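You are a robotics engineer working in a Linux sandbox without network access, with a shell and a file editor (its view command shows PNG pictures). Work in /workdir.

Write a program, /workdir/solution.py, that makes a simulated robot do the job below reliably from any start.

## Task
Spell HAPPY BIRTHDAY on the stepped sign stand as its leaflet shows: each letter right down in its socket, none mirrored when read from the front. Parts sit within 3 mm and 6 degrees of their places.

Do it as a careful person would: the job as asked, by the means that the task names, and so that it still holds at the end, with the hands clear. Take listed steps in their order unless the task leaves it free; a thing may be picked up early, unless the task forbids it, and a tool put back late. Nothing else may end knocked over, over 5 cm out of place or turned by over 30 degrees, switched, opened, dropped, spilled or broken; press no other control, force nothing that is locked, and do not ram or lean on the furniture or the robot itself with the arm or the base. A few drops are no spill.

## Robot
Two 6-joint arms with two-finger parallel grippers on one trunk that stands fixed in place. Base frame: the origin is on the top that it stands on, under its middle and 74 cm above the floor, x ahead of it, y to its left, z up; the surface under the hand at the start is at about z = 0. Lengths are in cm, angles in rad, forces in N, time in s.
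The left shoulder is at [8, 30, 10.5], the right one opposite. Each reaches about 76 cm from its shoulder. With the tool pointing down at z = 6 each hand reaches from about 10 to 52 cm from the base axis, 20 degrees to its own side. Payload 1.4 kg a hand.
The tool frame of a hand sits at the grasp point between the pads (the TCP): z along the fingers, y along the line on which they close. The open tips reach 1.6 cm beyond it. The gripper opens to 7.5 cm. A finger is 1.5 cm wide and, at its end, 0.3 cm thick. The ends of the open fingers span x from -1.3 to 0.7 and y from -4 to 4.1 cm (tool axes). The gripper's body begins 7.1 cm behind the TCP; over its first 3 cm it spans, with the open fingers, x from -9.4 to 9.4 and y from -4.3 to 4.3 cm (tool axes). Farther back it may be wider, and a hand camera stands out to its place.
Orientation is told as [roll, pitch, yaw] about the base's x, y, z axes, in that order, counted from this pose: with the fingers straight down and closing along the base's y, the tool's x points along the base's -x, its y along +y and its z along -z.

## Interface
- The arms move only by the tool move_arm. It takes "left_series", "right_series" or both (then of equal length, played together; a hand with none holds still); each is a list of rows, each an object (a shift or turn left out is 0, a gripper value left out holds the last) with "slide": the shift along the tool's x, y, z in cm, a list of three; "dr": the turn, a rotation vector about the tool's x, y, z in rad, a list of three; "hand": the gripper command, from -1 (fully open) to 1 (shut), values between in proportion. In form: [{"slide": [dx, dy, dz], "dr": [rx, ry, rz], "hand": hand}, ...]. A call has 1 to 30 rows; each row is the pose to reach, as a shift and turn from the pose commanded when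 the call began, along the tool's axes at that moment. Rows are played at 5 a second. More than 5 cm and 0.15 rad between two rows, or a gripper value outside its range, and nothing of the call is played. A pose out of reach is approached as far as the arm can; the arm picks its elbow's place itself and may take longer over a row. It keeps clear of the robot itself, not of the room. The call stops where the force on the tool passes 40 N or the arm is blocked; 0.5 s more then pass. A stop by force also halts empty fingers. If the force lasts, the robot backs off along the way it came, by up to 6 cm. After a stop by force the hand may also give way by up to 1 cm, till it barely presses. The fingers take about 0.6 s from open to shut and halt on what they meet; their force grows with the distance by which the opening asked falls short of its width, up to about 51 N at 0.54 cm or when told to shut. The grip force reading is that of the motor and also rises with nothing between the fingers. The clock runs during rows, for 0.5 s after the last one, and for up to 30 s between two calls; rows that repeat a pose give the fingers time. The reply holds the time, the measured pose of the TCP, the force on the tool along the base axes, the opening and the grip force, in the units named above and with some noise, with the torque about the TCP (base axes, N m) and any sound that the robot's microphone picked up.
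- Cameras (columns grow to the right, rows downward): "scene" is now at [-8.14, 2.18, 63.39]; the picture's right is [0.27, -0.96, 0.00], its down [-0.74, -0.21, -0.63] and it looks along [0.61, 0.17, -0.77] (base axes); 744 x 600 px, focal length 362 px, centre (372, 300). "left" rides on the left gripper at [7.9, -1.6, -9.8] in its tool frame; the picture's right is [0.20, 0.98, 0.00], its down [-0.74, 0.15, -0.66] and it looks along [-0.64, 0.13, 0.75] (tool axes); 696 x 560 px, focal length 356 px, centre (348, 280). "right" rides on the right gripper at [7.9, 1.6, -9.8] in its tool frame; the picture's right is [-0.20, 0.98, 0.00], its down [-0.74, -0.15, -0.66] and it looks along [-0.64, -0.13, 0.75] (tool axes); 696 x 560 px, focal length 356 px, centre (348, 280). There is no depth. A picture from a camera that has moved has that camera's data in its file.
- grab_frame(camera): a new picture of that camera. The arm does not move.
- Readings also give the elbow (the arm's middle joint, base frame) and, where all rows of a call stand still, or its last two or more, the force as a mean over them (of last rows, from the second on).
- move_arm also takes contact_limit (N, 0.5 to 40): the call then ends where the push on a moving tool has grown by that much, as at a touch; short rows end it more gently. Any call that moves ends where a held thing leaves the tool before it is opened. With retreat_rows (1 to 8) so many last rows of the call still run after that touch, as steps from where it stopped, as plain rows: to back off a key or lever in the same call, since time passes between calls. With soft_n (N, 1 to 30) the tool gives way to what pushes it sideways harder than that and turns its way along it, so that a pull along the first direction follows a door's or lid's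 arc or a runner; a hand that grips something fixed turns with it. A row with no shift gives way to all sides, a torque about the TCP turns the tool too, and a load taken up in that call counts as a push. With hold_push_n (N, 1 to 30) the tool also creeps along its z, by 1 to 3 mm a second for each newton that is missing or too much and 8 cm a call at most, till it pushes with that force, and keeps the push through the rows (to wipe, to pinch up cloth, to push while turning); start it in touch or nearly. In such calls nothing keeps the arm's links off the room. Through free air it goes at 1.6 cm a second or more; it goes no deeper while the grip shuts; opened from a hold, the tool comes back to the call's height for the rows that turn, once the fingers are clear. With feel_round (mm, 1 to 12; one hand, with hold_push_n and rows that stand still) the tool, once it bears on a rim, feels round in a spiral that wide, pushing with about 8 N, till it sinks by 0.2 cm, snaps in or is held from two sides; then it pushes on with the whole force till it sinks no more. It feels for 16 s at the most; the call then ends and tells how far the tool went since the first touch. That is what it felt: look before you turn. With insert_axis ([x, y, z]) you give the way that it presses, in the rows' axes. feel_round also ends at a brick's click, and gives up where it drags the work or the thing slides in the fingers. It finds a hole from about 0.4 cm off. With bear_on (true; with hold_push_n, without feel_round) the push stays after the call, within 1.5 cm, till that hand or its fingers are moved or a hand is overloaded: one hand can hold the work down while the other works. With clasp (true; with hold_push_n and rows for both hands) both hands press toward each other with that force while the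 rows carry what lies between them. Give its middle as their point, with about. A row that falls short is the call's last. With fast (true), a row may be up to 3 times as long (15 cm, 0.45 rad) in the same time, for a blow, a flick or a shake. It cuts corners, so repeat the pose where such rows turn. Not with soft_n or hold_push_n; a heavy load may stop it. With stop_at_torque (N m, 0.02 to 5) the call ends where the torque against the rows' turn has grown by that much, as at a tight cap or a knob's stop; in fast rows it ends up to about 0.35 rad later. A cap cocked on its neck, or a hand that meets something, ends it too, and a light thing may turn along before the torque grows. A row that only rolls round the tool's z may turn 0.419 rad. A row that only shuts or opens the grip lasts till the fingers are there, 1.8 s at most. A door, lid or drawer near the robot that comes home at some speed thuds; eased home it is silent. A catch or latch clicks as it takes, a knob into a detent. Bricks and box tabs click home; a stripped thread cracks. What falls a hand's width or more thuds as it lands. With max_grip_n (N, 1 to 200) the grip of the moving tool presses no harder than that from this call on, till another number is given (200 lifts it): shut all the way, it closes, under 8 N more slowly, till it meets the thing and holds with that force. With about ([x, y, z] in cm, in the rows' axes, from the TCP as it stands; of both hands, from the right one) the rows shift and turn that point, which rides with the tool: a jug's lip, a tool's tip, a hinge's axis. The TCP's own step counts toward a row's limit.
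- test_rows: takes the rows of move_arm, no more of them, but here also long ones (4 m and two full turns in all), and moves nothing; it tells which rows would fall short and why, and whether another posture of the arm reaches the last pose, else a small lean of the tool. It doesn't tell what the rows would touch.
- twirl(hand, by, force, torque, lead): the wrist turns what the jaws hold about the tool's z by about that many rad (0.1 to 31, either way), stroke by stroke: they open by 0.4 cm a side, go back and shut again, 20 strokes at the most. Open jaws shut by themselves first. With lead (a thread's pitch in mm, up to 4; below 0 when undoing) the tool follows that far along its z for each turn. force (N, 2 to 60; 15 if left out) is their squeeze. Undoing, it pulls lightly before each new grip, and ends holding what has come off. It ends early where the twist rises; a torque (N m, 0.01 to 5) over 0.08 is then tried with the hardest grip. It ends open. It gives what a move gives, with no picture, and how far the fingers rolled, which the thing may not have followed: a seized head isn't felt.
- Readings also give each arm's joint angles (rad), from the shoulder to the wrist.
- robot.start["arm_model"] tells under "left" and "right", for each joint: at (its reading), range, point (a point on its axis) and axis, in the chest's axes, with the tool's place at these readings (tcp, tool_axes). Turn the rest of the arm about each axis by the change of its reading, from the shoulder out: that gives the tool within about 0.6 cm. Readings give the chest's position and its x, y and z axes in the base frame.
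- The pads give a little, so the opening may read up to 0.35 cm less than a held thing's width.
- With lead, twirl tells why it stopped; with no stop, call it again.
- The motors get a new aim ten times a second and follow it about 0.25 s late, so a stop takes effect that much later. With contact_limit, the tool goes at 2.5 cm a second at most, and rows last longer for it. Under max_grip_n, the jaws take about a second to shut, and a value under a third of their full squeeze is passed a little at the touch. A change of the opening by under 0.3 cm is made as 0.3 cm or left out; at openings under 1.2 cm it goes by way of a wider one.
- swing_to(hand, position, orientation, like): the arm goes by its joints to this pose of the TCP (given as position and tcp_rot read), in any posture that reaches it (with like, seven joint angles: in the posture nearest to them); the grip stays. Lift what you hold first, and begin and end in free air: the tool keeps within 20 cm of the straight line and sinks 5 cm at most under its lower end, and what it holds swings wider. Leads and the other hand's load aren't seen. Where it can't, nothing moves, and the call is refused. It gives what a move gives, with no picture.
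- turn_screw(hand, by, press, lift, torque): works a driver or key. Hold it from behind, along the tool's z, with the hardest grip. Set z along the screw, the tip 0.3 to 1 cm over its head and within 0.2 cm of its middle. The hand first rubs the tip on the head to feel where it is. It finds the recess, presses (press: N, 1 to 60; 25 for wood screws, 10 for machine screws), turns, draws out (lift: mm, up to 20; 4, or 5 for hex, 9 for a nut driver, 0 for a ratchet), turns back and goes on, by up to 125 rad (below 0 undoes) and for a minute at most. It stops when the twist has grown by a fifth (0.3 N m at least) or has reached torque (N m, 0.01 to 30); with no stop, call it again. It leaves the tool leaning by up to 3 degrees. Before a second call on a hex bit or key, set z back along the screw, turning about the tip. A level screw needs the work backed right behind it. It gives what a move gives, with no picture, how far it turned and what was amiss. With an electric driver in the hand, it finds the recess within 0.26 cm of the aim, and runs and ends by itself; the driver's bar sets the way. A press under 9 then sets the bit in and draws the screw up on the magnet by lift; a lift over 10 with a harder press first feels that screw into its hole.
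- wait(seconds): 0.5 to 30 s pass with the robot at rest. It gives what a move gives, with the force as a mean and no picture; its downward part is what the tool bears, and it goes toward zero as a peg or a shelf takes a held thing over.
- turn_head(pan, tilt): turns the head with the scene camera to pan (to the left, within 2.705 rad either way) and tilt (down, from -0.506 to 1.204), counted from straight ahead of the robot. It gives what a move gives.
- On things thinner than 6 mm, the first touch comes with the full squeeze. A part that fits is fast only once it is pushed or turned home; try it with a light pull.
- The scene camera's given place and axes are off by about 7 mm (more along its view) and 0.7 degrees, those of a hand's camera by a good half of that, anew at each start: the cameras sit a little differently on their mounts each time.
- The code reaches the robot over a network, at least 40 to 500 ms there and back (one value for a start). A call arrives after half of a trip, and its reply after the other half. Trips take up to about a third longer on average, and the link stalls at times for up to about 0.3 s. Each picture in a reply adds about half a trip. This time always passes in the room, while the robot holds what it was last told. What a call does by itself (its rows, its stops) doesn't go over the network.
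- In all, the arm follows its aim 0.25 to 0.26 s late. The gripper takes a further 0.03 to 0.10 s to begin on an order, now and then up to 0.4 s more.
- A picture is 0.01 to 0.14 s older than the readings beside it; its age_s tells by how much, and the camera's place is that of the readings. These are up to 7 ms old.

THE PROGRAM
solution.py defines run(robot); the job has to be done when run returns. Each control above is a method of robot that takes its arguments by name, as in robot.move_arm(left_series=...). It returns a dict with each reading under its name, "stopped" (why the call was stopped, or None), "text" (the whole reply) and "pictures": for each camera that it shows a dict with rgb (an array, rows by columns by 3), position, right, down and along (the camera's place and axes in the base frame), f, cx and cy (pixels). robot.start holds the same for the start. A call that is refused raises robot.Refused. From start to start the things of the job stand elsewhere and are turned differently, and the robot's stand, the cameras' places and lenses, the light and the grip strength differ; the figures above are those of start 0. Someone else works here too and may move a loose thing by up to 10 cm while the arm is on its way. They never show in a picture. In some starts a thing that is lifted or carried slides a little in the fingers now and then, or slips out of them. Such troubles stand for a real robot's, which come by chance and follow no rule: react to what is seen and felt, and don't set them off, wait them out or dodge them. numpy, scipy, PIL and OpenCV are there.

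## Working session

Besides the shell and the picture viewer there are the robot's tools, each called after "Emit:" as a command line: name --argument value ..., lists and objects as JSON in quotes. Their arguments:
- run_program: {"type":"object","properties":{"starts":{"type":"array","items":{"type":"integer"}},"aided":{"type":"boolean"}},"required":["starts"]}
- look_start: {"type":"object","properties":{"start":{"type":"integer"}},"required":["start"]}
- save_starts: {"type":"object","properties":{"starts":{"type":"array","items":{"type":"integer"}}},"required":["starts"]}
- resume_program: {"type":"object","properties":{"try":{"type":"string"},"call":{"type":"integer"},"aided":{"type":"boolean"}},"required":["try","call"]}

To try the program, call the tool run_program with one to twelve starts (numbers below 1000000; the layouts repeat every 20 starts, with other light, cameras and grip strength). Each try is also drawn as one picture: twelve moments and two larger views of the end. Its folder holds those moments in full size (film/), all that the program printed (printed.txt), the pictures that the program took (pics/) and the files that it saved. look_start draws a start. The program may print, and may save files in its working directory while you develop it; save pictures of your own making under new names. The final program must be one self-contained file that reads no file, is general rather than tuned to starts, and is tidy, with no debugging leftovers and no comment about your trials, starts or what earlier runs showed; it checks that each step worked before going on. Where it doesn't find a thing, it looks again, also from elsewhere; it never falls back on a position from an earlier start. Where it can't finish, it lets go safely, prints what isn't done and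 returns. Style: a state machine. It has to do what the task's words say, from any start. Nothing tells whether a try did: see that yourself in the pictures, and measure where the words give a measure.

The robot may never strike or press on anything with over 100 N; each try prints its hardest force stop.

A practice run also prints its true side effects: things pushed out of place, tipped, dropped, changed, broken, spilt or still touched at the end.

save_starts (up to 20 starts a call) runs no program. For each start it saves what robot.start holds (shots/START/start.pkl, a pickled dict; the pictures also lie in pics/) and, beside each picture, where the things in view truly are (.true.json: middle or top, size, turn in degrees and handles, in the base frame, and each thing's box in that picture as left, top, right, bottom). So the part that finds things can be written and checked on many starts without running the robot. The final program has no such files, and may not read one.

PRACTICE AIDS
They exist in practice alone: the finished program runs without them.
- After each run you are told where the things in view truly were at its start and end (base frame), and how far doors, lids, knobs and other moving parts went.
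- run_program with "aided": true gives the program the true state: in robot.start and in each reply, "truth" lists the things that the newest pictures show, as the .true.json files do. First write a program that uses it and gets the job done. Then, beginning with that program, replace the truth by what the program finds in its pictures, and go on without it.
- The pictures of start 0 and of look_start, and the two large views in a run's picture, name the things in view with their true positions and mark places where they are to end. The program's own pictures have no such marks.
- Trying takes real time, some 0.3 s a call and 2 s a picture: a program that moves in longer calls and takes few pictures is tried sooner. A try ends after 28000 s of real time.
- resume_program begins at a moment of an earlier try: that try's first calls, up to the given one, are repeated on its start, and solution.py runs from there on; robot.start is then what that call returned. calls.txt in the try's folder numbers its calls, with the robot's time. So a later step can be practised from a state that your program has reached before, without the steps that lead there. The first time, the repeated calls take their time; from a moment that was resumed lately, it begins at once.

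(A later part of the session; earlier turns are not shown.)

```bash
cd /workdir; cat src/s6* src/s7*
```

```text
# ---------------------------------------------------------------- finding the things

GOOD, FAIR, POOR = 0.75, 0.58, 0.35     # qualities of fit: enough to recognise a letter, to confirm it, to doubt it
SURE = 0.15                             # lead from which it is known which side of a letter is the front


def blobs(mask, least):
    """Pixel coordinates of each patch of the mask that has at least that many."""
    count, parts, stats, _ = cv2.connectedComponentsWithStats(mask)
    for index in range(1, count):
        left, top, width, height, area = stats[index]
        if area >= least:
            yield np.argwhere(parts[top:top + height, left:left + width] == index)[:, ::-1] + [left, top]


def find_stand(view, seats=(), last=None):
    """The stand in a picture from afar, or None. It has letters in those seats, and is near its last pose."""
    def fit_from(guess, reaches=(8, 6, 4, 3, 3), others=()):
        return fit_pose(STAND, guess, [view], [3, 3, 0.5, 0.02, 0.02, 0.3], reaches, others)

    fits = []
    for pixels in blobs(cv2.morphologyEx(view.mask('wood'), cv2.MORPH_OPEN, np.ones((3, 3))), 600):
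        points = view.at_height(pixels, 3.5)[:, :2]
        if np.linalg.norm(np.median(points, axis=0) - (0 if last is None else last[:2, 3])) > (80 if last is None else 18):
            continue
        middle, sides, angle = cv2.minAreaRect(points.astype(np.float32))
        if not 20 < max(sides) < 50:
            continue
        yaw = math.radians(angle + (90 if sides[1] > sides[0] else 0))
        for half, back, aslant in itertools.product((0, math.pi), (-4, -2, 0, 2, 4), (-0.1, 0, 0.1)):
            fits.append(fit_from(on_table(*middle, yaw + half + aslant) @ shift(back * Y)))
    if not fits:
        return None
    rough = max(fits, key=lambda fit: fit.hits).pose
    for aside, back in itertools.product((-PITCH, -PITCH / 2, 0, PITCH / 2, PITCH), (-1.5, 0, 1.5)):
        fits.append(fit_from(on_table(*rough[:2, 3], heading(rough)) @ shift([aside, back, 0])))
    best = max((fit_from(fit.pose, (3, 3), [Body(LETTERS[SEATS[number][0]], fit.pose @ SEATS[number][1]) for number in seats])
                for fit in sorted(fits, key=lambda fit: fit.hits)[-8:]), key=lambda fit: fit.hits)
    return best if best.hits > 150 - 7 * len(seats) and best.share > 0.55 - 0.015 * len(seats) else None


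def sight_stand(view, stand, others=(), search=True):
    """Fit the stand in a hand's picture, allowing for a camera that points some degrees off."""
    pivot, spread = shift(place(inverse(stand), view.eye)), np.repeat([1.5, 0.06], 3)
    best = None
    for across, down in itertools.product((0, -0.06, 0.06), repeat=2) if search else [(0, 0)]:
        guess = view.pose @ turn([down, across, 0]) @ inverse(view.pose) @ stand
        fit = fit_pose(STAND, guess, [view], spread, (24, 16, 10, 6, 4, 3, 3), others, pivot=pivot)
        best = fit if best is None or fit.hits > best.hits else best
    return best if best.hits > 120 and best.share > 0.45 else None


def find_leaflet(views, stand):
    """The card behind the stand: the pose at which its outline has paper inside and less light outside."""
    half, _, ridge, height = LEAFLET_SIZE
    up = unit(np.array([0, ridge, height]))
    foot = np.linspace(-half, half, 40)[:, None] * X
    rise = np.linspace(1, math.hypot(ridge, height), 20)[:, None] * up
    outline = np.vstack([foot, foot + rise[-1], rise - half * X, rise + half * X])
    outward = np.repeat([-up, up, -X, X], [40, 40, 20, 20], axis=0)
    best = stand @ shift(9.2 * Y)
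    for span, margin in (([10, 5, 0.2], 0.7), ([1.5, 1, 0.04], 0.3)):
        poses = np.array([best @ on_table(*step) for step in itertools.product(*np.linspace(-1, 1, 15) * np.c_[span])])
        score = np.zeros(len(poses))
        for view in views:
            sides = [np.einsum('nij,kj->nki', poses[:, :3, :3], outline + way * margin * outward) + poses[:, None, :3, 3]
                     for way in (-1, 1)]
            inner, outer = (cv2.remap(view.value, view.project(side).astype(np.float32), None, cv2.INTER_LINEAR)
                            for side in sides)
            score += (np.clip(inner - outer, -0.15, 0.15) * (outer > 0.7)).mean(1)
        best = poses[score.argmax()]
    return best


class Patch:
    """What a view tells about one colour round a point: 1 where it is, -1 where not, 0 where hidden."""

    DENSITY = 9.0   # pixels per cm

    def __init__(self, view, kind, point, radius, others):
        self.view, self.glyph = view, LETTERS[kind].solids[0]
        self.scale = self.DENSITY * view.depth(point) / view.focal
        self.size = int(2 * radius * self.DENSITY)
        self.origin = view.project(point) - self.size / 2 / self.scale
        ticks = np.arange(self.size) / self.scale
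        pixels = (np.stack(np.meshgrid(ticks, ticks), -1) + self.origin).astype(np.float32)
        own, hue, saturation = (cv2.remap(layer, pixels, None, cv2.INTER_NEAREST)
                                for layer in (view.mask(kind), view.hue, view.saturation))
        coarse = pixels[::2, ::2]
        points = view.eye + view.rays(coarse.reshape(-1, 2)) * (view.depth(point) - 1.0)
        clear = view.shows(points, others, border=0).reshape(coarse.shape[:2]).astype(np.uint8)
        clear = cv2.erode(cv2.resize(clear, own.shape, interpolation=cv2.INTER_NEAREST), np.ones((3, 3))) > 0
        coloured = (saturation > 0.4) & ((hue < 23) | (hue > 36) | (saturation > 0.72))
        self.evidence = (clear * np.where(own > 0, 1, np.where(coloured, -0.3, -1))).astype(np.float32)

    def draw(self, pose):
        canvas = np.zeros((self.size, self.size), np.uint8)
        pieces = (self.view.project(place(pose, self.glyph.pieces)) - self.origin) * self.scale * 16
        for piece in pieces.astype(np.int32):
            cv2.fillConvexPoly(canvas, cv2.convexHull(piece), 1, cv2.LINE_8, 4)
        return canvas

    def slide(self, pose):
        """Shift a pose over the table to where its outline covers the colour best; with that cover."""
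        canvas = self.draw(pose)
        left, top, width, height = cv2.boundingRect(canvas)
        if width == 0:
            return 0.0, pose
        cover = cv2.matchTemplate(self.evidence, canvas[top:top + height, left:left + width].astype(np.float32), cv2.TM_CCORR)
        _, best, _, corner = cv2.minMaxLoc(cover)
        middle = place(pose, 3 * Z)
        moved = self.view.at_height(self.view.project(middle) + np.subtract(corner, (left, top)) / self.scale, middle[2])
        return best, shift(moved - middle) @ pose

    def overlap(self, pose):
        """Agreement of the glyph's outline with the colour (0 to 1), and the share of it that is in sight."""
        canvas = self.draw(pose)
        inside, near = canvas > 0, cv2.dilate(canvas, np.ones((11, 11))) > 0
        core = cv2.erode(canvas, np.ones((3, 3))) > 0
        both = (inside & (self.evidence > 0)).sum()
        wrong = -self.evidence[core & (self.evidence < 0)].sum() + (near & ~inside & (self.evidence > 0)).sum()
        return both / max(both + wrong, 1), (self.evidence[inside] != 0).sum() / max(inside.sum(), 1)


@dataclass(eq=False)
class Letter(Body):
    kind: str = ''
    quality: float = 0.0    # how well it fitted the picture, 0 to 1
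    lead: float = 0.0       # by how much better than when turned round
    range: float = 99.0     # how far off the camera was

    @property
    def upright(self):
        return self.pose[2, 2] > 0.97

    def resting(self):
        """The pose, made exactly upright and level with the table if it nearly is."""
        return on_table(*self.pose[:2, 3], heading(self.pose)) if self.upright and self.pose[2, 3] < 0.6 else self.pose

    def update(self, seen):
        """Take over a new sighting, unless an earlier one from much nearer agrees with it."""
        length, angle = difference(self.kind, seen.pose, self.pose)
        if seen.range < 1.3 * self.range or length > 0.03 * seen.range or angle > 0.8:
            self.pose, self.range, self.quality = seen.pose, seen.range, seen.quality
        self.lead = seen.lead


def judge(view, kind, guess, others, spread=(1, 1, 0.15, 0.008, 0.008, 0.3), reaches=(8, 5, 3, 3)):
    """Fit a letter from a guess at its pose, and tell how well it fits. The spread is in the table's axes."""
    level = shift(place(guess, 2.5 * Z))
    shape, own = LETTERS[kind], inverse(guess) @ level
    fit = fit_pose(shape, guess, [view], spread, reaches, others, [kind], pivot=own)
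    letter = Letter(shape, fit.pose, kind)
    overlap, in_sight = Patch(view, kind, letter.middle, 4.5, others).overlap(fit.pose)
    letter.range = float(np.linalg.norm(letter.middle - view.eye))
    letter.quality = overlap * (0.5 + 0.5 * fit.share) * min(1, in_sight / 0.6)
    return letter


def match_letter(view, kind, pixels, others, rests):
    """The letter that explains a patch of colour best, among the given ways of resting on the table."""
    height = np.mean([place(rest, 3 * Z)[2] for rest in rests])
    point = view.at_height(pixels.mean(0), height)
    extent = np.ptp(pixels, axis=0).max() * view.depth(point) / view.focal
    patch = Patch(view, kind, point, np.clip(extent / 2 + 2.5, 5, 8), others)
    tries = []
    for rest, yaw in itertools.product(rests, np.arange(0, 2 * math.pi, math.pi / 12)):
        pose = turn(yaw * Z) @ rest
        tries.append(patch.slide(shift((point - place(pose, 3 * Z)) * [1, 1, 0]) @ pose))
    found = []
    for _, pose in sorted(tries, key=lambda each: -each[0]):
        if all(difference(kind, pose, other.pose)[1] > 0.4 for other in found):
            found.append(judge(view, kind, pose, others))
        if len(found) == 3:
            break
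    best = max(found, key=lambda letter: letter.quality)
    if kind in ONE_WAY:
        found.append(judge(view, kind, patch.slide(best.pose @ turn(math.pi * Z))[1], others))
        best = max(found, key=lambda letter: letter.quality)
    rivals = [letter.quality for letter in found if difference(kind, letter.pose, best.pose)[1] > 0.8]
    best.lead = best.quality - max(rivals, default=0)
    return best


def in_sight(view, letter, others, share=0.65):
    """Whether most of a letter should show in the view."""
    glyph = letter.shape.solids[0]
    marks = np.vstack([np.insert(glyph.segments.mean(1), 1, 0, axis=1), glyph.bounds.corners])
    return view.shows(place(letter.pose, marks), others).mean() > share


def find_again(view, letter, others):
    """A known letter where it was, or close by. Doubt about its front is weighed anew."""
    patch = Patch(view, letter.kind, letter.middle, 5.5, others)

    def near(pose):
        return max((judge(view, letter.kind, guess, others) for guess in (pose, patch.slide(pose)[1])),
                   key=lambda each: each.quality)

    seen = near(letter.resting())
    seen.lead = letter.lead
    if letter.kind in ONE_WAY and letter.lead < 2 * SURE and letter.upright:
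        turned = near(letter.resting() @ turn(math.pi * Z))
        lead = letter.lead + seen.quality - turned.quality
        seen = seen if lead >= 0 else turned
        seen.lead = abs(lead)
    return seen


def likenesses(kind, pose):
    """The poses in which a letter looks the same as in this one."""
    return [pose] if kind in ONE_WAY else [pose, pose @ turn(math.pi * Z)]


def difference(kind, pose, other):
    """Distance of the middles and angle between two poses of a letter."""
    middle = shift(2.5 * Z)
    return min((gap(like @ middle, other @ middle) for like in likenesses(kind, pose)), key=lambda pair: pair[1])


def find_hold(view, letter, tool, hold, others, lifted):
    """How the tool holds a letter, given how it should. Once lifted, the letter may have slid down."""
    def fit_from(twist, spread, reaches=(6, 4, 3, 3)):
        guess = level @ from_twist(twist) @ inverse(level) @ pose
        return fit_pose(letter.shape, guess, [view], spread, reaches, others, pivot=inverse(pose) @ level, prior=pose)

    pose, level = tool @ inverse(hold), level_frame(tool)
    kept = fit_from(np.zeros(6), [0.06, 0.1, 0.05, 0.015, 0.01, 0.015])
    if lifted:
        fits = [fit_from([0, 0, -drop, 0, lean, 0], [0.08, 0.1, 0.5, 0.01, 0.05, 0.01])
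                for drop, lean in itertools.product((0.3, 0.6, 0.9, 1.3), (-0.12, 0, 0.12))]
        fits = [fit for fit in fits if fit.pose[2, 3] < pose[2, 3] and fit.hits > 1.15 * kept.hits + 5]
    else:
        fits = [fit_from([aside, 0, 0, 0, 0, 0], [0.5, 0.15, 0.06, 0.02, 0.01, 0.02], (9, 6, 4, 3, 3))
                for aside in (-0.7, -0.35, 0, 0.35, 0.7)]
    best = max([kept, *fits], key=lambda fit: fit.hits)
    note('  hold', kept.hits, best.hits, best.sought, twist_between(pose, best.pose), 'MOVED' if best is not kept and lifted else '')
    return inverse(best.pose) @ tool


def colour_patches(view, known, fixtures):
    """Kind and pixels of each patch of a letter's colour and size that no known letter explains."""
    taken = np.zeros(view.hue.shape, np.uint8)
    for letter in known:
        if view.depth(letter.middle) > 4:
            for piece in view.project(place(letter.pose, letter.shape.solids[0].pieces)).astype(np.int32):
                cv2.fillConvexPoly(taken, cv2.convexHull(piece), 1)
    free = 1 - cv2.dilate(taken, np.ones((5, 5)))
    for kind in LETTERS:
        for pixels in blobs(view.mask(kind) & free, 40):
            point = view.at_height(pixels.mean(0), 2.5)
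            area = len(pixels) * (view.depth(point) / view.focal) ** 2
            if not (2.0 < area < 45 and np.linalg.norm(point - view.eye) < 85 and view.shows(point[None], fixtures)[0]):
                continue
            glow = np.median((view.saturation + 0.25 * view.value)[pixels[:, 1], pixels[:, 0]])
            if kind not in 'ID' or (kind == 'I') == (glow > 0.95):
                yield kind, pixels



# ---------------------------------------------------------------- planning

HEAD_POLE = Body(Shape([box([-12, -8, 0], [8, 8, 70])]), np.eye(4))
# The strips beside the work and behind it, in the stand's frame, are left to whatever else is kept there.
OUTSKIRTS = Shape([box([43, 9, 0], [90, 40, 28]), box([-90, 9, 0], [-46, 40, 28])])
LETTER_HEIGHT = HIGH + STROKE
LETTER_BALLS = np.array([(x, y, z, 0) for x in (-1.6, 0, 1.6) for y in (-1, 0, 1) for z in (0, 1)]
                        + [(x, 0, z, 0.7) for x in (-0.8, 0.8) for z in (1.7, 3, 4.4)])
SIGHT_LINE = turn(0.4 * X)      # from a hand's camera to the middle of the picture above the fingers
PARKED = np.array([-1.0, -0.35, 0.95, 1.35, math.pi / 2, 0.0])
DETOUR = 2.0                    # cost of setting a letter down and taking it anew


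@dataclass(eq=False)
class Grip:
    """A way of holding a letter."""
    hold: np.ndarray        # pose of the tool in the letter's frame
    width: float            # of the letter between the pads
    cost: float

    @property
    def wide(self):
        """Opening with which the fingers come down round the letter, and let it go."""
        return round(self.width + 1.5, 1)


def make_grip(height, yaw, lean, depth, width, cost):
    """The camera's side is lower by lean, and the letter's axis crosses the pads at that depth beyond the TCP."""
    hold = shift(height * Z) @ turn(yaw * Z) @ turn(-lean * Y) @ DOWN @ shift([0.3 - 0.3 * depth, 0, -depth])
    return Grip(hold, width, cost)


FACE_GRIPS = [make_grip(height, yaw, lean, 0, 2 * HALF_THICK, 0.3 * (height > 3.5) + 2.5 * (lean - 0.2) ** 2)
              for height in (3.4, 3.9) for yaw in (0, math.pi) for lean in np.radians([-20, -10, 0, 10, 20, 28, 36])]
# By the ends of the foot, with the lowest corner of the pads just off the table.
FOOT_GRIPS = [make_grip(0.25 + 0.4 * math.cos(lean) + max(0.56 * math.sin(lean), -1.04 * math.sin(lean)), yaw, lean, 1.2,
                        2 * FOOT[0], 1.0 + 2.5 * (lean - 0.1) ** 2)
              for yaw in (-math.pi / 2, math.pi / 2) for lean in np.radians([-28, -14, 0, 14, 26, 36])]


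@dataclass
class Station:
    """Poses of the tool from a letter, or its place, up to the gate in free air."""
    way: list
    cost: float

    @property
    def gate(self):
        return self.way[-1]


@dataclass
class Errand:
    """One letter taken by one arm to a seat, or to a spot on the table if seat is None."""
    letter: Letter
    arm: Arm
    grip: Grip
    target: np.ndarray      # pose of the letter in the stand's frame
    seat: int
    cost: float


class Room:
    """What is known to stand on the table, and where the arms can go among it."""

    def __init__(self, arms):
        self.arms = arms
        self.stand = Body(STAND, np.eye(4))
        self.leaflet = Body(LEAFLET, np.eye(4))
        self.loose = []         # letters that are not in their sockets and not in a hand
        self.seated = {}        # the others, by the number of their seat
        self.failures = Counter()   # by arm and grip, since the last success
        self.random = np.random.default_rng(0)

    def set_stand(self, pose):
        pose = on_table(*pose[:2, 3], heading(pose))
        for letter in self.seated.values():
            letter.pose = pose @ inverse(self.stand.pose) @ letter.pose
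        self.stand.pose = pose

    def seat(self, number):
        return self.stand.pose @ SEATS[number][1]

    def bodies(self, but=None):
        return [body for body in (self.stand, self.leaflet, *self.seated.values(), *self.loose) if body is not but]

    def missing(self):
        kinds = [kind for number, (kind, _) in enumerate(SEATS) if number not in self.seated]
        for letter in self.loose:
            if letter.kind in kinds:
                kinds.remove(letter.kind)
        return kinds

    def clearance(self, arm, postures, opening, hold=None, but=None, floor=0.0):
        """Free space round the arm, and round a letter held in that way, for each posture."""
        tools, points = arm.frames(np.reshape(postures, (-1, 6)))
        balls = hand_balls(arm.side, round(opening, 1))
        if hold is not None:
            balls = np.vstack([balls, np.column_stack([place(inverse(hold), LETTER_BALLS[:, :3]), LETTER_BALLS[:, 3]])])
        links, link_radii = link_balls(points)
        hand = np.einsum('nij,kj->nki', tools[:, :3, :3], balls[:, :3]) + tools[:, None, :3, 3]
        centres, radii = np.concatenate([hand, links], 1), np.concatenate([balls[:, 3], link_radii])
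        free = centres[..., 2] - radii
        free[:, :len(balls)] -= floor
        obstacles = [(HEAD_POLE, 0), (Body(OUTSKIRTS, self.stand.pose), 0)]
        obstacles += [(body, 1.2 if body is self.leaflet else 0.007 * getattr(body, 'range', 0)) for body in self.bodies(but)]
        for body, doubt in obstacles:
            near = np.linalg.norm(centres - body.middle, axis=2) - radii < body.shape.radius + 6
            if near.any():
                free[near] = np.minimum(free[near], body.distance(centres[near]) - radii[near.nonzero()[1]] - doubt)
        least = free.min(1)
        trunk = np.concatenate([links[:, :5], points[:, :1] * [1, 1, 0.4]], 1)
        least = np.minimum(least, (np.linalg.norm(hand[:, :, None] - trunk[:, None], axis=3).min(2) - balls[:, 3]).min(1) - 5.5)
        for other in self.arms:
            if other is not arm:
                tool, joints = other.frames(other.posture if floor else PARKED)
                theirs = np.vstack([link_balls(joints)[0], place(tool, np.array([[0, 0, -2], [-7, 0, -8], [7, 0, -10], [-4, 0, -12]]))])
                apart = np.linalg.norm(centres[:, :, None] - theirs, axis=3) - np.minimum(5.5 + 0.5 * np.arange(len(theirs)), 8)
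                least = np.minimum(least, (apart.min(2) - radii).min(1))
        return least

    def station(self, arm, pose, grip, opening, but=None, least=0.08):
        """The way between free air and a letter at that pose, held by that grip; None if there is none."""
        way = arm.way_up(pose @ grip.hold)
        if len(way) < 4:
            return None
        postures = np.array([arm.aim(tool) for tool in way])
        if abs(np.diff(postures, axis=0)).max() > 0.5:
            return None
        tight = min(self.clearance(arm, postures[:-1], width, but=but).min() for width in (grip.width, opening))
        if tight < least or self.clearance(arm, postures[-1], opening, grip.hold, but)[0] < least + 0.4:
            return None
        faults = (2 * (0.7 - tight), 3 * (0.25 - leeway(postures[0])), 5 * (BEND + 0.6 - postures[1, 2]),
                  gap(way[0], way[-1])[1], 10 * gap(pose @ grip.hold, way[1])[1], len(RISES) - len(way), self.failures[arm, grip])
        return Station(way, np.maximum(faults, 0).sum())

    def pickups(self, letter, grips):
        """Each arm and grip by which a letter can be taken where it is, cheapest first."""
        stations = [(arm, grip, self.station(arm, letter.pose, grip, grip.wide, letter))
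                    for arm, grip in itertools.product(self.arms, grips)]
        return sorted(((arm, grip, grip.cost + station.cost) for arm, grip, station in stations if station),
                      key=lambda each: each[2])

    def deliveries(self, letter, number):
        """Each way of putting a letter into a seat, wherever it comes from."""
        errands = []
        for arm, grip, target in itertools.product(self.arms, FACE_GRIPS, likenesses(letter.kind, SEATS[number][1])):
            station = self.station(arm, self.stand.pose @ target, grip, grip.wide, letter)
            if station:
                hidden = number - 1 in self.seated and SEATS[number - 1][1][2, 3] == target[2, 3] and (target @ grip.hold)[0, 0] < 0
                errands.append(Errand(letter, arm, grip, target, number, grip.cost + 1.5 * station.cost + 0.4 * hidden))
        return sorted(errands, key=lambda errand: errand.cost)

    def spots(self, letter, rests, count):
        """Poses on free parts of the table, in the stand's frame, in which a letter could be left."""
        others = np.array([other.middle[:2] for other in self.loose if other is not letter] + [[6, 30], [6, -30], [0, 0]])
        spacing = np.append(np.full(len(others) - 3, 7.0), [15, 15, 15])
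        for _ in range(count):
            x, y, yaw = self.random.uniform([-34, -25, 0], [34, 4, 2 * math.pi])
            spot = on_table(x, y, yaw) @ rests[self.random.integers(len(rests))]
            middle = place(self.stand.pose @ spot, letter.shape.middle)
            if (y < -11 or abs(x) > 23) and (np.linalg.norm(others - middle[:2], axis=1) > spacing).all():
                yield spot

    def relay(self, letter, pickups, rests, onward=None, least=0.08):
        """An errand to a spot on the table; onward tells the cost of going on from a pose, or None if it can't."""
        errands = []
        for spot in self.spots(letter, rests, 600):
            pose = self.stand.pose @ spot
            stations = ((arm, grip, cost, self.station(arm, pose, grip, grip.wide, letter, least)) for arm, grip, cost in pickups[:12])
            arm, grip, cost, station = next((each for each in stations if each[3]), [None] * 4)
            further = station and (onward(pose) if onward else 0.0)
            if further is not None:
                errands.append(Errand(letter, arm, grip, spot, None, cost + station.cost + further))
            if len(errands) == 8:
                break
        return min(errands, key=lambda errand: errand.cost, default=None)

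    def plan(self, letter, number):
        """The first errand on a letter's way to its seat, or None."""
        def onward(pose):
            for errand in deliveries[:16]:
                station = self.station(errand.arm, pose, errand.grip, errand.grip.wide, letter, least=0.6)
                if station:
                    return errand.cost + station.cost
            return None

        deliveries = self.deliveries(letter, number)
        if not deliveries:
            return None
        pickups = self.pickups(letter, FACE_GRIPS + FOOT_GRIPS)
        errands = [replace(errand, cost=errand.cost + cost - grip.cost)
                   for errand in deliveries for arm, grip, cost in pickups if errand.arm is arm and errand.grip is grip]
        best = min(errands, key=lambda errand: errand.cost, default=None)
        if best is None or best.cost > deliveries[0].cost + DETOUR:
            relay = self.relay(letter, pickups, [np.eye(4)], onward)
            if relay and (best is None or relay.cost + DETOUR < best.cost):
                return replace(relay, cost=relay.cost + DETOUR)
        return best

    def route(self, arm, goal, opening, hold=None):
        """Postures to sweep through, on a way to the goal that keeps clear of everything and above the letters."""
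        start = arm.command
        ends = arm.frames(np.array([start, goal]))[0][:, :3, 3]
        room = self.clearance(arm, [start, goal], opening, hold, floor=LETTER_HEIGHT)

        def is_free(way, wanted):
            for first, second in zip(way, way[1:]):
                postures = np.linspace(first, second, int(abs(second - first).max() / 0.035) + 3)
                away = np.linalg.norm(arm.frames(postures)[0][:, None, :3, 3] - ends, axis=2)
                needed = np.minimum(wanted, (room - 0.1 + 0.15 * np.maximum(away - 1, 0)).min(1))
                if (self.clearance(arm, postures, opening, hold, floor=LETTER_HEIGHT) < needed).any():
                    return False
            return True

        lifts = [np.array([0, -back, fold, 0, 0, 0]) for back, fold in ((0.12, 0), (0.25, 0), (0.4, 0.15), (0.7, 0.3))]
        detours = [[]] + [[(start + goal) / 2 + 1.3 * lift] for lift in lifts[:2]]
        detours += [[start + first, goal + second] for first, second in itertools.product(lifts, repeat=2)]
        for _ in range(120):
            parts = np.sort(self.random.random(2))
            detours.append([start + part * (goal - start) + self.random.normal([0, -0.35, 0, 0, 0, 0], 0.3) for part in parts])
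        for wanted in (2.0, 1.0):
            for detour in detours:
                detour = [np.clip(via, LOWEST + 0.1, HIGHEST - 0.1) for via in detour]
                if is_free([start, *detour, goal], wanted):
                    return [*detour, goal]
        raise Halted('no free way')

    def viewpoints(self, arm, target, distances, least=3.0, slants=(0.3, 0.6, 0.9)):
        """Postures, with that much free space round the arm, in which its camera looks at the target."""
        postures, back = [], inverse(arm.mount @ SIGHT_LINE)
        for bearing, slant, roll in itertools.product(np.arange(12) * math.pi / 6, slants, np.arange(8) * math.pi / 4):
            sight = shift(target) @ turn(bearing * Z) @ turn((math.pi - slant) * X) @ turn(roll * Z)
            postures += [arm.aim(sight @ shift(-distance * Z) @ back, 0.12) for distance in distances]
        postures = np.array([posture for posture in postures if posture is not None]).reshape(-1, 6)
        if len(postures):
            postures = postures[arm.frames(postures)[0][:, 2, 3] > 6 + least]
        return postures[self.clearance(arm, postures, FULL_OPENING) > least] if len(postures) else postures
```

```bash
cd /workdir; cat src/s8*; cat dev/dbg.py dev/main.py dev/build.py dev/lg.py
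```

```text
# ---------------------------------------------------------------- the job

SUNK = 0.25         # a letter that stands less high than this over its seat is in its socket
PRESS = 1.0         # how far below the seat the soft arm is sent, to press a letter home
# Places round the aim, along and across the pads, at which a letter is pressed down until it sinks.
PROBES = ((0, 0), (0.25, 0), (-0.25, 0), (0.12, 0.22), (-0.12, -0.22), (-0.12, 0.22), (0.12, -0.22))
PATIENCE = 30       # errands and setbacks allowed for each letter
# Places round the stand, in its frame, at which the hands look for letters.
SEARCH_SPOTS = ((-28, -12), (-30, 4), (-14, -22), (28, -12), (30, 6), (0, -16), (14, -22), (-38, -20), (-40, -4),
                (40, -8), (0, 0), (-14, 8), (14, 8), (0, -30), (30, -26), (-28, -30), (-34, 16), (34, 18))


class Moved(Exception):
    """The stand is not where it was."""


class Job:
    """The state machine. Each state is a method that returns the next state, or None at the end."""

    def __init__(self, robot):
        self.robot = robot
        self.arms = [Arm(robot, side) for side in SIDES]
        self.room = Room(self.arms)
        self.head_grey = table_colour([robot.start['pictures']['scene']], np.s_[250:500:4, 150:600:4])
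        self.head_error = np.eye(4)
        self.hints = []             # kind and place of what may be a letter
        self.search_due = True
        self.errand = None
        self.held = None            # the grip, as measured, while a letter is in the hand
        self.misses = {arm: [np.zeros(2)] for arm in self.arms}     # where letters sank, from where they were aimed
        self.calibrated = False
        self.patience, self.record = PATIENCE, 0

    def run(self):
        state = self.prepare
        while state:
            try:
                state = state()
            except Halted as trouble:
                note('halted in', state.__name__, trouble)
                self.setback()
                state = self.recover
            except Moved:
                note('moved in', state.__name__)
                state = self.locate
            if self.patience <= 0 and state:
                state = self.give_up

    # ------------------------------------------------------------ moving and looking

    def setback(self):
        self.patience -= 2
        if self.errand:
            self.room.failures[self.errand.arm, self.errand.grip] += 1

    def holds(self, arm):
        return self.held is not None and self.errand.arm is arm

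    def travel(self, arm, posture, opening=None):
        """Bring an arm to a posture through free air, with the other one out of the way."""
        self.check_stand()
        self.park(*(other for other in self.arms if other is not arm))
        self.follow(arm, posture, opening)

    def park(self, *arms):
        for arm in arms:
            if abs(arm.posture - PARKED).max() > 0.1:
                self.follow(arm, PARKED)

    def follow(self, arm, posture, opening=None):
        if not arm.in_step:
            arm.get_in_step()
        for via in self.room.route(arm, posture, max(opening or 0, arm.opening), self.held.hold if self.holds(arm) else None):
            arm.sweep(via, opening)

    def look_from_head(self):
        picture = self.robot.grab_frame(camera='scene')['pictures']['scene']
        pose = from_axes([picture['right'], picture['down'], picture['along']], picture['position'])
        return View(picture, self.head_grey, pose @ self.head_error, [body for arm in self.arms for body in arm.bodies()])

    def check_stand(self):
        """Make sure from the head, as far as the arms let it see, that the stand has not been moved."""
        room, view = self.room, self.look_from_head()
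        kept = fit_pose(STAND, room.stand.pose, [view], [0.1, 0.1, 0.1, 0.003, 0.003, 0.005], (3, 3), room.bodies(but=room.stand))
        note('  head', kept.sought, kept.share, gap(kept.pose, room.stand.pose)[0])
        if kept.share < 0.7:
            found = find_stand(view, room.seated, room.stand.pose)
            note('  head found', found and (found.hits, kept.hits, gap(found.pose, room.stand.pose)))
            if found and found.hits > 1.1 * kept.hits and not is_near(found.pose, room.stand.pose, 0.5, 0.03):
                raise Moved

    def look_at(self, target, distances, rate, **options):
        """Take a picture of a point from the place that is rated lowest; None if there is no such place."""
        choices = []
        for arm in self.arms:
            for posture in self.room.viewpoints(arm, target, distances, **options):
                eye = arm.camera(posture)[:3, 3]
                if all(body.cast(eye, target[None])[0] > 1 - 3 / np.linalg.norm(target - eye) for body in self.room.bodies()):
                    choices.append((0.15 * np.linalg.norm(posture - arm.posture) + rate(unit(eye - target)), arm, posture))
        for _, arm, posture in sorted(choices, key=lambda choice: choice[0])[:3]:
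            try:
                self.travel(arm, posture, FULL_OPENING)
            except Halted:
                continue
            return arm.look()
        return None

    def look_at_hold(self, lifted=True):
        """Take a picture with the hand that holds a letter, and measure how it holds it."""
        arm, letter = self.errand.arm, self.errand.letter
        if arm.opening < 0.6 * self.held.width:
            raise Halted('the letter has left the fingers')
        view = arm.look()
        hold = find_hold(view, letter, arm.tool(), self.held.hold, self.room.bodies(), lifted)
        self.held = replace(self.held, hold=hold)
        letter.pose = arm.tool() @ inverse(hold)
        view.screens.append(letter)
        return view

    def stand_in(self, view, number):
        """The pose of the stand by a picture from close above one of its sockets."""
        room = self.room
        fit = fit_pose(STAND, room.stand.pose, [view], [0.3, 0.3, 0.3, 0.004, 0.004, 0.01], (8, 6, 4, 4),
                       room.bodies(but=room.stand), pivot=np.eye(4) if number is None else SEATS[number][1])
        note('  stand', fit.sought, fit.share, gap(fit.pose, room.stand.pose)[0])
        if fit.sought > 120 and fit.share < (0.3 if number is None else 0.45):
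            raise Moved
        return fit.pose

    def observe(self, view):
        """Bring the list of loose letters up to date with a picture. Returns those that it shows."""
        room, shown, doubted = self.room, [], []
        for letter in list(room.loose):
            others = room.bodies(but=letter)
            if in_sight(view, letter, others):
                again = find_again(view, letter, others)
                if again.quality > FAIR:
                    letter.update(again)
                    shown.append(letter)
                elif again.quality > POOR or again.range > 85:
                    doubted.append(letter)
                else:
                    note('gone', letter.kind, letter.middle, again.quality, again.range)
                    room.loose.remove(letter)
                    self.search_due = True
        known = [body for body in room.bodies() + view.screens if isinstance(body, Letter) and body not in doubted]
        for kind, pixels in colour_patches(view, known, [room.stand, room.leaflet]):
            others = [body for body in room.bodies() if body not in doubted]
            letter = match_letter(view, kind, pixels, others, [np.eye(4)])
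            stands = letter.quality > GOOD and room.stand.distance(place(letter.pose, LETTER_BALLS[:, :3])).min() > -0.3
            if stands and letter.quality < 0.95 and letter.range < 45:
                stands = letter.quality > match_letter(view, kind, pixels, others, LYING[kind]).quality - 0.03
            if stands:
                note('new', kind, letter.middle, letter.upright, letter.quality, letter.range)
                room.loose.append(letter)
                shown.append(letter)
            else:
                self.hints.append((kind, letter.middle))
        for pair in itertools.combinations(room.loose, 2):
            if np.linalg.norm(pair[0].middle - pair[1].middle) < 2:
                double = min(pair, key=lambda letter: (letter in shown, letter.quality))
                room.loose = [letter for letter in room.loose if letter is not double]
        return [letter for letter in shown if letter in room.loose]

    def look_at_seat(self, view, number):
        """The letter that was put in a seat as a picture shows it, and whether it is right down and reads right."""
        room = self.room
        letter = room.seated[number]
        seat, others = self.stand_in(view, number) @ inverse(room.stand.pose) @ letter.pose, room.bodies(but=letter)
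        tries = [judge(view, letter.kind, shift(rise * Z) @ seat @ turn(yaw * Z), others, (0.08, 0.08, 0.4, 0.03, 0.03, 0.03))
                 for rise, yaw in ((0, 0), (0.7, 0), (0, math.pi * (letter.kind in ONE_WAY)))]
        seen = max(tries, key=lambda each: each.quality)
        error = twist_between(seat, seen.pose)
        note('  seat', number, letter.kind, [round(float(t.quality), 2) for t in tries], error)
        return seen, seen.quality > FAIR and error[2] < SUNK and np.linalg.norm(error[3:]) < 0.1

    def face_seats(self, numbers):
        """Look at seats from the front; a letter that is not as it should be counts as loose again."""
        room, unseen = self.room, list(numbers)
        while unseen:
            view = self.look_at(room.seated[unseen[0]].middle, (22, 26, 30), lambda way: 3 * way @ room.stand.pose[:3, 1], slants=(0.7, 0.9, 1.1))
            if view is None:
                raise Halted('the sign cannot be seen from the front')
            shown = [number for number in unseen if in_sight(view, room.seated[number], room.bodies(room.seated[number]), 0.8)
                     and np.linalg.norm(room.seated[number].middle - room.seated[unseen[0]].middle) < 11]
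            for number in shown or unseen[:1]:
                unseen.remove(number)
                seen, right = self.look_at_seat(view, number)
                if not right:
                    del room.seated[number]
                    self.hints.append((seen.kind, seen.middle))
                    if seen.quality > FAIR:
                        seen.lead = 2 * SURE
                        room.loose.append(seen)

    def next_seat(self):
        return next((number for number in range(len(SEATS)) if number not in self.room.seated), None)

    # ------------------------------------------------------------ states

    def prepare(self):
        """Draw both arms back, and find the stand and its leaflet from the head."""
        for arm in self.arms:
            arm.get_in_step()
            arm.sweep(np.append(arm.posture[0], PARKED[1:]), FULL_OPENING)
            arm.sweep(PARKED)
        return self.locate

    def locate(self):
        """Find the stand from the head. The letters in it are taken to have gone along."""
        room = self.room
        self.patience -= 2
        last = room.stand.pose if self.calibrated else None
        fit = last is not None and find_stand(self.look_from_head(), room.seated, last)
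        if fit:
            room.set_stand(fit.pose)
        self.free_hand()
        self.park(*self.arms)
        view = self.look_from_head()
        fit = find_stand(view, room.seated, last)
        if fit is None:
            raise Halted('the stand is not in sight')
        note('locate', fit.hits, fit.share, twist_between(room.stand.pose, fit.pose))
        room.set_stand(fit.pose)
        self.true_head(view, fit)
        if not self.calibrated:
            room.leaflet.pose = find_leaflet([view], room.stand.pose)
            return self.calibrate
        return self.carry if self.held else self.choose

    def true_head(self, view, fit):
        """Correct the pose of the head's camera so that it sees the stand where it is known to be."""
        pose = self.room.stand.pose @ inverse(fit.pose) @ view.pose
        self.head_error, view.pose = self.head_error @ inverse(view.pose) @ pose, pose

    def calibrate(self):
        """Look at the stand with each hand from many sides, to learn where the hands truly are."""
        room, shots = self.room, []
        for arm in self.arms:
            postures = np.vstack([room.viewpoints(arm, place(room.stand.pose, np.array([aside, 0, 4])), (26, 34), 5)
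                                  for aside in (-5, 5)])
            chosen = [postures[np.linalg.norm(postures - np.median(postures, axis=0), axis=1).argmin()]]
            while len(chosen) < 8:
                chosen.append(postures[np.linalg.norm(postures[:, None] - chosen, axis=2).min(1).argmax()])
            while chosen:
                posture = chosen.pop(int(np.linalg.norm(chosen - arm.posture, axis=1).argmin()))
                try:
                    self.travel(arm, posture)
                except Halted:
                    continue
                shots.append((arm, *arm.shoot()))
            arm.grey = table_colour([picture for each, picture, _ in shots if each is arm])
        self.park(*self.arms)
        self.check_stand()
        for search in (True, False):
            sightings = []
            for arm, picture, posture in shots:
                view = arm.make_view(picture, posture)
                fit = sight_stand(view, room.stand.pose, search=search)
                if fit:
                    sightings.append(Sighting(arm, posture, view, fit))
            stand, misfits = calibrate(sightings, room.stand.pose)
            if misfits.max() > 3:
                sightings = [each for each, misfit in zip(sightings, misfits) if misfit <= 3]
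                stand, misfits = calibrate(sightings, stand)
            room.set_stand(stand)
        note('calibration', len(shots), len(sightings), misfits.max())
        head = self.look_from_head()
        self.true_head(head, find_stand(head))
        room.leaflet.pose = find_leaflet([head], room.stand.pose)
        for arm, picture, posture in shots:
            self.observe(arm.make_view(picture, posture))
        self.calibrated = True
        return self.search

    def search(self):
        """Look for the letters that are not accounted for: from the head, at likely places, then all round."""
        room, tried = self.room, []
        if room.missing():
            self.park(*self.arms)
            self.observe(self.look_from_head())
        spots = [place(room.stand.pose, np.array([x, y, 2.5])) for x, y in SEARCH_SPOTS]
        while room.missing() and spots:
            self.hints = [(kind, point) for kind, point in self.hints if kind in room.missing()
                          and sum(np.linalg.norm(point - other) < 5 for other in tried) < 3]
            point, distances = (self.hints.pop()[1], (22, 28)) if self.hints else (spots.pop(0), (34,))
            side = unit(room.random.normal(size=3) * [1, 1, 0])
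            view = self.look_at(point, distances, lambda way: -0.3 * way @ side)
            tried.append(point)
            if view:
                self.observe(view)
        note('search', room.missing(), len(room.loose), len(tried))
        self.hints, self.search_due = [], False
        return self.choose

    def choose(self):
        """Plan for the next letter in the leaflet's order."""
        room, number = self.room, self.next_seat()
        self.errand = None
        self.patience -= 1
        if number is None:
            return self.review
        if number > self.record:
            self.patience, self.record = PATIENCE, number
            room.failures.clear()
        letters = [letter for letter in room.loose if letter.kind == SEATS[number][0]]
        if self.search_due or not letters:
            self.patience -= 0 if self.search_due else 10
            return self.search
        errands = [errand for errand in (room.plan(letter, number) for letter in letters) if errand]
        if not errands:
            raise Halted('no way to bring the letter to its seat')
        self.errand = min(errands, key=lambda errand: errand.cost)
        letter = self.errand.letter
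        note('errand', number, letter.kind, self.errand.arm.side, (FACE_GRIPS + FOOT_GRIPS).index(self.errand.grip), self.errand.seat, self.errand.cost, letter.lead)
        return self.inspect if letter.kind in ONE_WAY and letter.lead < SURE else self.pick

    def inspect(self):
        """Look a letter in the face, to tell its front from its back."""
        letter = self.errand.letter
        view = self.look_at(letter.middle, (20, 26), lambda way: -2 * abs(way @ letter.pose[:3, 1]))
        if view:
            self.observe(view)
        letter.lead += SURE / 2
        return self.choose

    def pick(self):
        """Take the letter, if it still is where it was seen."""
        room, errand = self.room, self.errand
        arm, letter, grip = errand.arm, errand.letter, errand.grip
        planned = letter.pose
        self.travel(arm, arm.aim(arm.way_up(planned @ grip.hold)[-1]), grip.wide)
        view = arm.look()
        self.stand_in(view, None)
        if letter not in self.observe(view):
            note('pick: not shown')
            room.loose = [other for other in room.loose if other is not letter]
            self.hints.append((letter.kind, letter.middle))
            self.search_due = True
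            return self.choose
        station = room.station(arm, letter.pose, grip, grip.wide, letter, least=-0.05)
        if not station or not is_near(planned, letter.pose, 1.5, 0.2):
            note('pick: changed', bool(station), gap(planned, letter.pose))
            return self.choose
        arm.glide(*station.way[:3:-1], step=1.3)
        arm.settle(station.way[3], 0.25)
        arm.glide(*station.way[2:0:-1], step=1.3)
        arm.settle(station.way[0], 0.15)
        arm.set_opening(0, 5)
        room.loose.remove(letter)
        if not 0.6 * grip.width < arm.opening < grip.width + 0.4:
            raise Halted('the fingers missed the letter')
        along_pads = twist_between(grip.hold, inverse(letter.pose) @ arm.tool()) * [1, 0, 1, 0, 1, 0]
        self.held = replace(grip, hold=grip.hold @ from_twist(along_pads))
        self.look_at_hold(lifted=False)
        arm.rise()
        return self.carry

    def carry(self):
        """Bring the letter to the gate above its place, and see that the place is as expected."""
        room, errand = self.room, self.errand
        arm, least = errand.arm, -0.5 if errand.seat is None else -0.1
        for _ in range(3):
            station = room.station(arm, room.stand.pose @ errand.target, self.held, self.held.wide, least=least)
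            if not station:
                break
            if not is_near(arm.tool(), station.gate, 1.5, 0.15):
                self.travel(arm, arm.aim(station.gate))
            view = self.look_at_hold()
            self.stand_in(view, errand.seat)
            self.observe(view)
            station = room.station(arm, room.stand.pose @ errand.target, self.held, self.held.wide, least=least)
            if station and is_near(arm.tool(), station.gate, 1.5, 0.15):
                arm.glide(*station.way[:1:-1], step=1.3)
                arm.settle(station.way[1], 0.2)
                return self.set_down if errand.seat is None else self.insert
        return self.divert

    def divert(self):
        """Find a spot on the table for a letter that cannot go where it was meant to."""
        self.setback()
        errand = self.room.relay(self.errand.letter, [(self.errand.arm, self.held, 0)], [np.eye(4)], least=-0.4)
        note('divert', bool(errand))
        if errand is None:
            raise Halted('no spot for the letter')
        self.errand = errand
        return self.carry

    def insert(self):
        """Line the letter up with its socket by sight and press it down; where it lands on the rim, try beside."""
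        errand = self.errand
        arm, misses = errand.arm, self.misses[errand.arm]

        def over(rise):
            tool = arm.ease(shift(aim + rise * Z) @ seat @ self.held.hold, 0.08, about=3.4)
            if tool is None:
                raise Halted('the seat is out of reach')
            return tool

        sunk = SUNK
        for probe in PROBES:
            seat = self.stand_in(self.look_at_hold(), errand.seat) @ errand.target
            axes = level_frame(seat @ self.held.hold)[:3, :2]
            aim = axes @ (np.median(misses[-5:], axis=0) + probe)
            arm.settle(over(SOCKET[2] + 0.35), 0.07)
            if gap(arm.tool(), over(SOCKET[2] + 0.35))[0] > 0.35:
                break
            before = (arm.tool() @ inverse(self.held.hold) - seat)[:3, 3]
            arm.glide(over(-PRESS), step=0.08)
            reached = (arm.tool() @ inverse(self.held.hold) - seat)[:3, 3]
            note('  push', probe, before @ axes, reached @ axes, reached[2], arm.force)
            if reached[2] < sunk:
                SEEN(self, seat)
                misses.append(reached @ axes)
                return self.let_go
            sunk = max(sunk, reached[2] - 0.6)
            arm.glide(over(SOCKET[2] + 0.6), step=0.7)
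        note('  FAILED')
        arm.rise()
        self.setback()
        return self.carry if self.room.failures[arm, errand.grip] < 2 else self.divert

    def set_down(self):
        """Lower the letter until it stands on the table."""
        arm = self.errand.arm
        self.look_at_hold()
        tool = self.room.stand.pose @ self.errand.target @ self.held.hold
        arm.glide(shift(-0.45 * Z) @ tool, step=0.25)
        return self.let_go

    def let_go(self):
        """Open the fingers, draw them off upward, and see how the letter stands."""
        room, errand = self.room, self.errand
        arm, letter = errand.arm, errand.letter
        arm.relax()
        arm.set_opening(self.held.wide, 4)
        self.held = None
        letter.pose, letter.range = room.stand.pose @ errand.target, 20.0
        if errand.seat is None:
            room.loose.append(letter)
        else:
            room.seated[errand.seat] = letter
        arm.rise()
        view = arm.look()
        self.observe(view)
        if errand.seat is not None and not self.look_at_seat(view, errand.seat)[1]:
            self.face_seats([errand.seat])
        return self.choose

    def free_hand(self):
        """Bring a hand that is down among the things up into free air."""
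        if self.errand:
            arm = self.errand.arm
            if self.room.clearance(arm, arm.posture, arm.opening, self.held and self.held.hold, floor=LETTER_HEIGHT)[0] < 0.3:
                if not self.held:
                    arm.set_opening(max(arm.opening, self.errand.grip.wide))
                arm.rise()

    def recover(self):
        """After a move that failed: get the hand free, and see whether it still holds its letter."""
        room, errand = self.room, self.errand
        if errand:
            arm = errand.arm
            if self.held and arm.opening < 0.6 * self.held.width:
                self.held = None
            if not self.held and errand.letter not in room.bodies():
                self.hints.append((errand.letter.kind, arm.tool()[:3, 3] * [1, 1, 0] + 1.5 * Z))
                self.search_due = True
        self.free_hand()
        return self.carry if self.held else self.choose

    def review(self):
        """Read the sign from the front: each letter down in its socket, and the right way round."""
        room = self.room
        self.face_seats(sorted(room.seated, key=lambda number: abs(abs(SEATS[number][1][0, 3]) - 7)))
        return self.finish if self.next_seat() is None else self.choose

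    def finish(self):
        self.park(*self.arms)
        print('HAPPY BIRTHDAY stands on the sign.')
        return None

    def give_up(self):
        print('not done')
        return None


def note(*words):
    pass

import pickle, time, traceback
np.set_printoptions(precision=3, suppress=True, linewidth=200)
LOG = []
class Tap:
    def __init__(s, robot):
        s.r = robot; s.start = robot.start; s.Refused = robot.Refused; s.n = 0; s.truth = None; s.last = robot.start
    def __getattr__(s, name):
        f = getattr(s.r, name)
        def g(**kw):
            r = f(**kw); s.n += 1
            if r.get('truth'): s.truth = r['truth']
            if name != 'grab_frame': s.last = r
            if r['stopped'] and 'it sank' not in r['stopped'] or any('out of reach' in k for k in r) or 'sound' in r['text'] or 'thud' in r['text']: note('STOP', name, r['stopped'], [x for x in r['text'].split('\n') if 'sound' in x or 'thud' in x], [(k, r[k]) for k in r if 'out of reach' in k])
            return r
        return g
TAP = [None]; NOTES = open('notes.txt', 'w')
def note(*words):
    print('[%d]' % TAP[0].n, *[round(float(w), 3) if isinstance(w, (float, np.floating)) else w for w in words], file=NOTES, flush=True)
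def SEEN(job, seat):
    arm = job.errand.arm; view = arm.look(); hold = find_hold(view, job.errand.letter, arm.tool(), job.held.hold, job.room.bodies(), True)
    view.screens.append(Letter(job.errand.letter.shape, arm.tool() @ inverse(hold)))
    note('  seen', twist_between(job.stand_in(view, job.errand.seat) @ job.errand.target, arm.tool() @ inverse(hold)), arm.force)
_make = Arm.shoot
def make_view(self):
    v = _make(self); job = JOB[0]; picture = v[0]
    LOG.append(dict(n=TAP[0].n, side=self.side, pic={k: (cv2.imencode('.png', x, [cv2.IMWRITE_PNG_COMPRESSION, 1])[1] if k == 'rgb' else x) for k, x in picture.items()}, grey=self.grey, errors=self.errors, posture=self.posture, opening=self.opening,
                    stand=job.room.stand.pose, leaflet=job.room.leaflet.pose, seated=list(job.room.seated), loose=[(l.kind, l.pose) for l in job.room.loose], hold=job.held and job.held.hold, state=STATE[0] or state_name(),
                    errand=job.errand and (job.errand.letter.kind, job.errand.arm.side, job.errand.grip.hold, job.errand.target, job.errand.seat, job.errand.letter.pose), truth=TAP[0].truth))
    return v
Arm.shoot = make_view
def state_name():
    import sys
    f = sys._getframe(); names = []
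    while f: names.append(f.f_code.co_name); f = f.f_back
    return names[names.index('run') - 1]
JOB = [None]; STATE = ['']
def debug_run(robot, cls):
    TAP[0] = Tap(robot); job = JOB[0] = cls(TAP[0])
    try:
        job.run()
    except Exception:
        print(traceback.format_exc())
    pickle.dump(LOG, open('log.pkl', 'wb'))
    print('calls', TAP[0].n, 'pictures', len(LOG), 'cpu', round(time.process_time()))

def run(robot):
    debug_run(robot, Job)
import glob,sys
src=''.join(open(f).read() for f in sorted(glob.glob('/workdir/src/s[0-9]*.py')))
open('/workdir/dev/sol.py','w').write(src)
if len(sys.argv)>1:
    extra=''.join(open('/workdir/dev/'+f).read() for f in sys.argv[1:] if f!='final')
    open('/workdir/solution.py','w').write(src+extra)
import pickle,glob,types,sys
from sol import *
import sol
from off import draw,crop,tpose
np.set_printoptions(precision=3,suppress=True,linewidth=200)
ST0=pickle.load(open('../shots/0/start.pkl','rb'))
def loadlog(run):
    L=pickle.load(open(glob.glob('../runs/%s/log.pkl'%run)[0],'rb')); return L
def viewof(l):
    a=Arm(types.SimpleNamespace(start=ST0),l['side']); a.set_errors(l['errors']); a.grey=l['grey']; a.opening=l['opening']
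    pic=dict(l['pic']); pic['rgb']=cv2.imdecode(pic['rgb'],1)
    a.posture=l['posture']; v=a.make_view(pic,l['posture']); return a,v
def wire(im,view,body,col=(255,255,0),k=3):
    for s in body.shape.solids:
        if hasattr(s,'corners'):
            p=view.project(place(body.pose,s.corners)); h=cv2.convexHull(((p+0.5)*k).astype(np.int32)); cv2.polylines(im,[h],True,col,1,cv2.LINE_AA)
def resid(l,v,S,pose,held,roi=(140,0,490,300),k=4,reach=5):
    im=cv2.imdecode(l['pic']['rgb'],1)[:,:,::-1]; x0,y0,x1,y1=roi
    c=cv2.resize(im[y0:y1,x0:x1],None,fx=k,fy=k,interpolation=cv2.INTER_CUBIC)
    P,uv,n,_=v.find_edges(Body(S,pose),held,reach,None); e=v.edge_errors(pose,np.eye(4),P,uv,n)[0]
    for q,ee,nn in zip(v.project(place(pose,P)),e,n):
        p=((q+0.5)-[x0,y0])*k-0.5; cv2.circle(c,tuple((p*16).astype(int)),20,(0,0,255),-1,cv2.LINE_AA,4); cv2.line(c,tuple((p*16).astype(int)),tuple(((p-ee*nn*20)*16).astype(int)),(255,0,0),1,cv2.LINE_AA,4)
    return c
```

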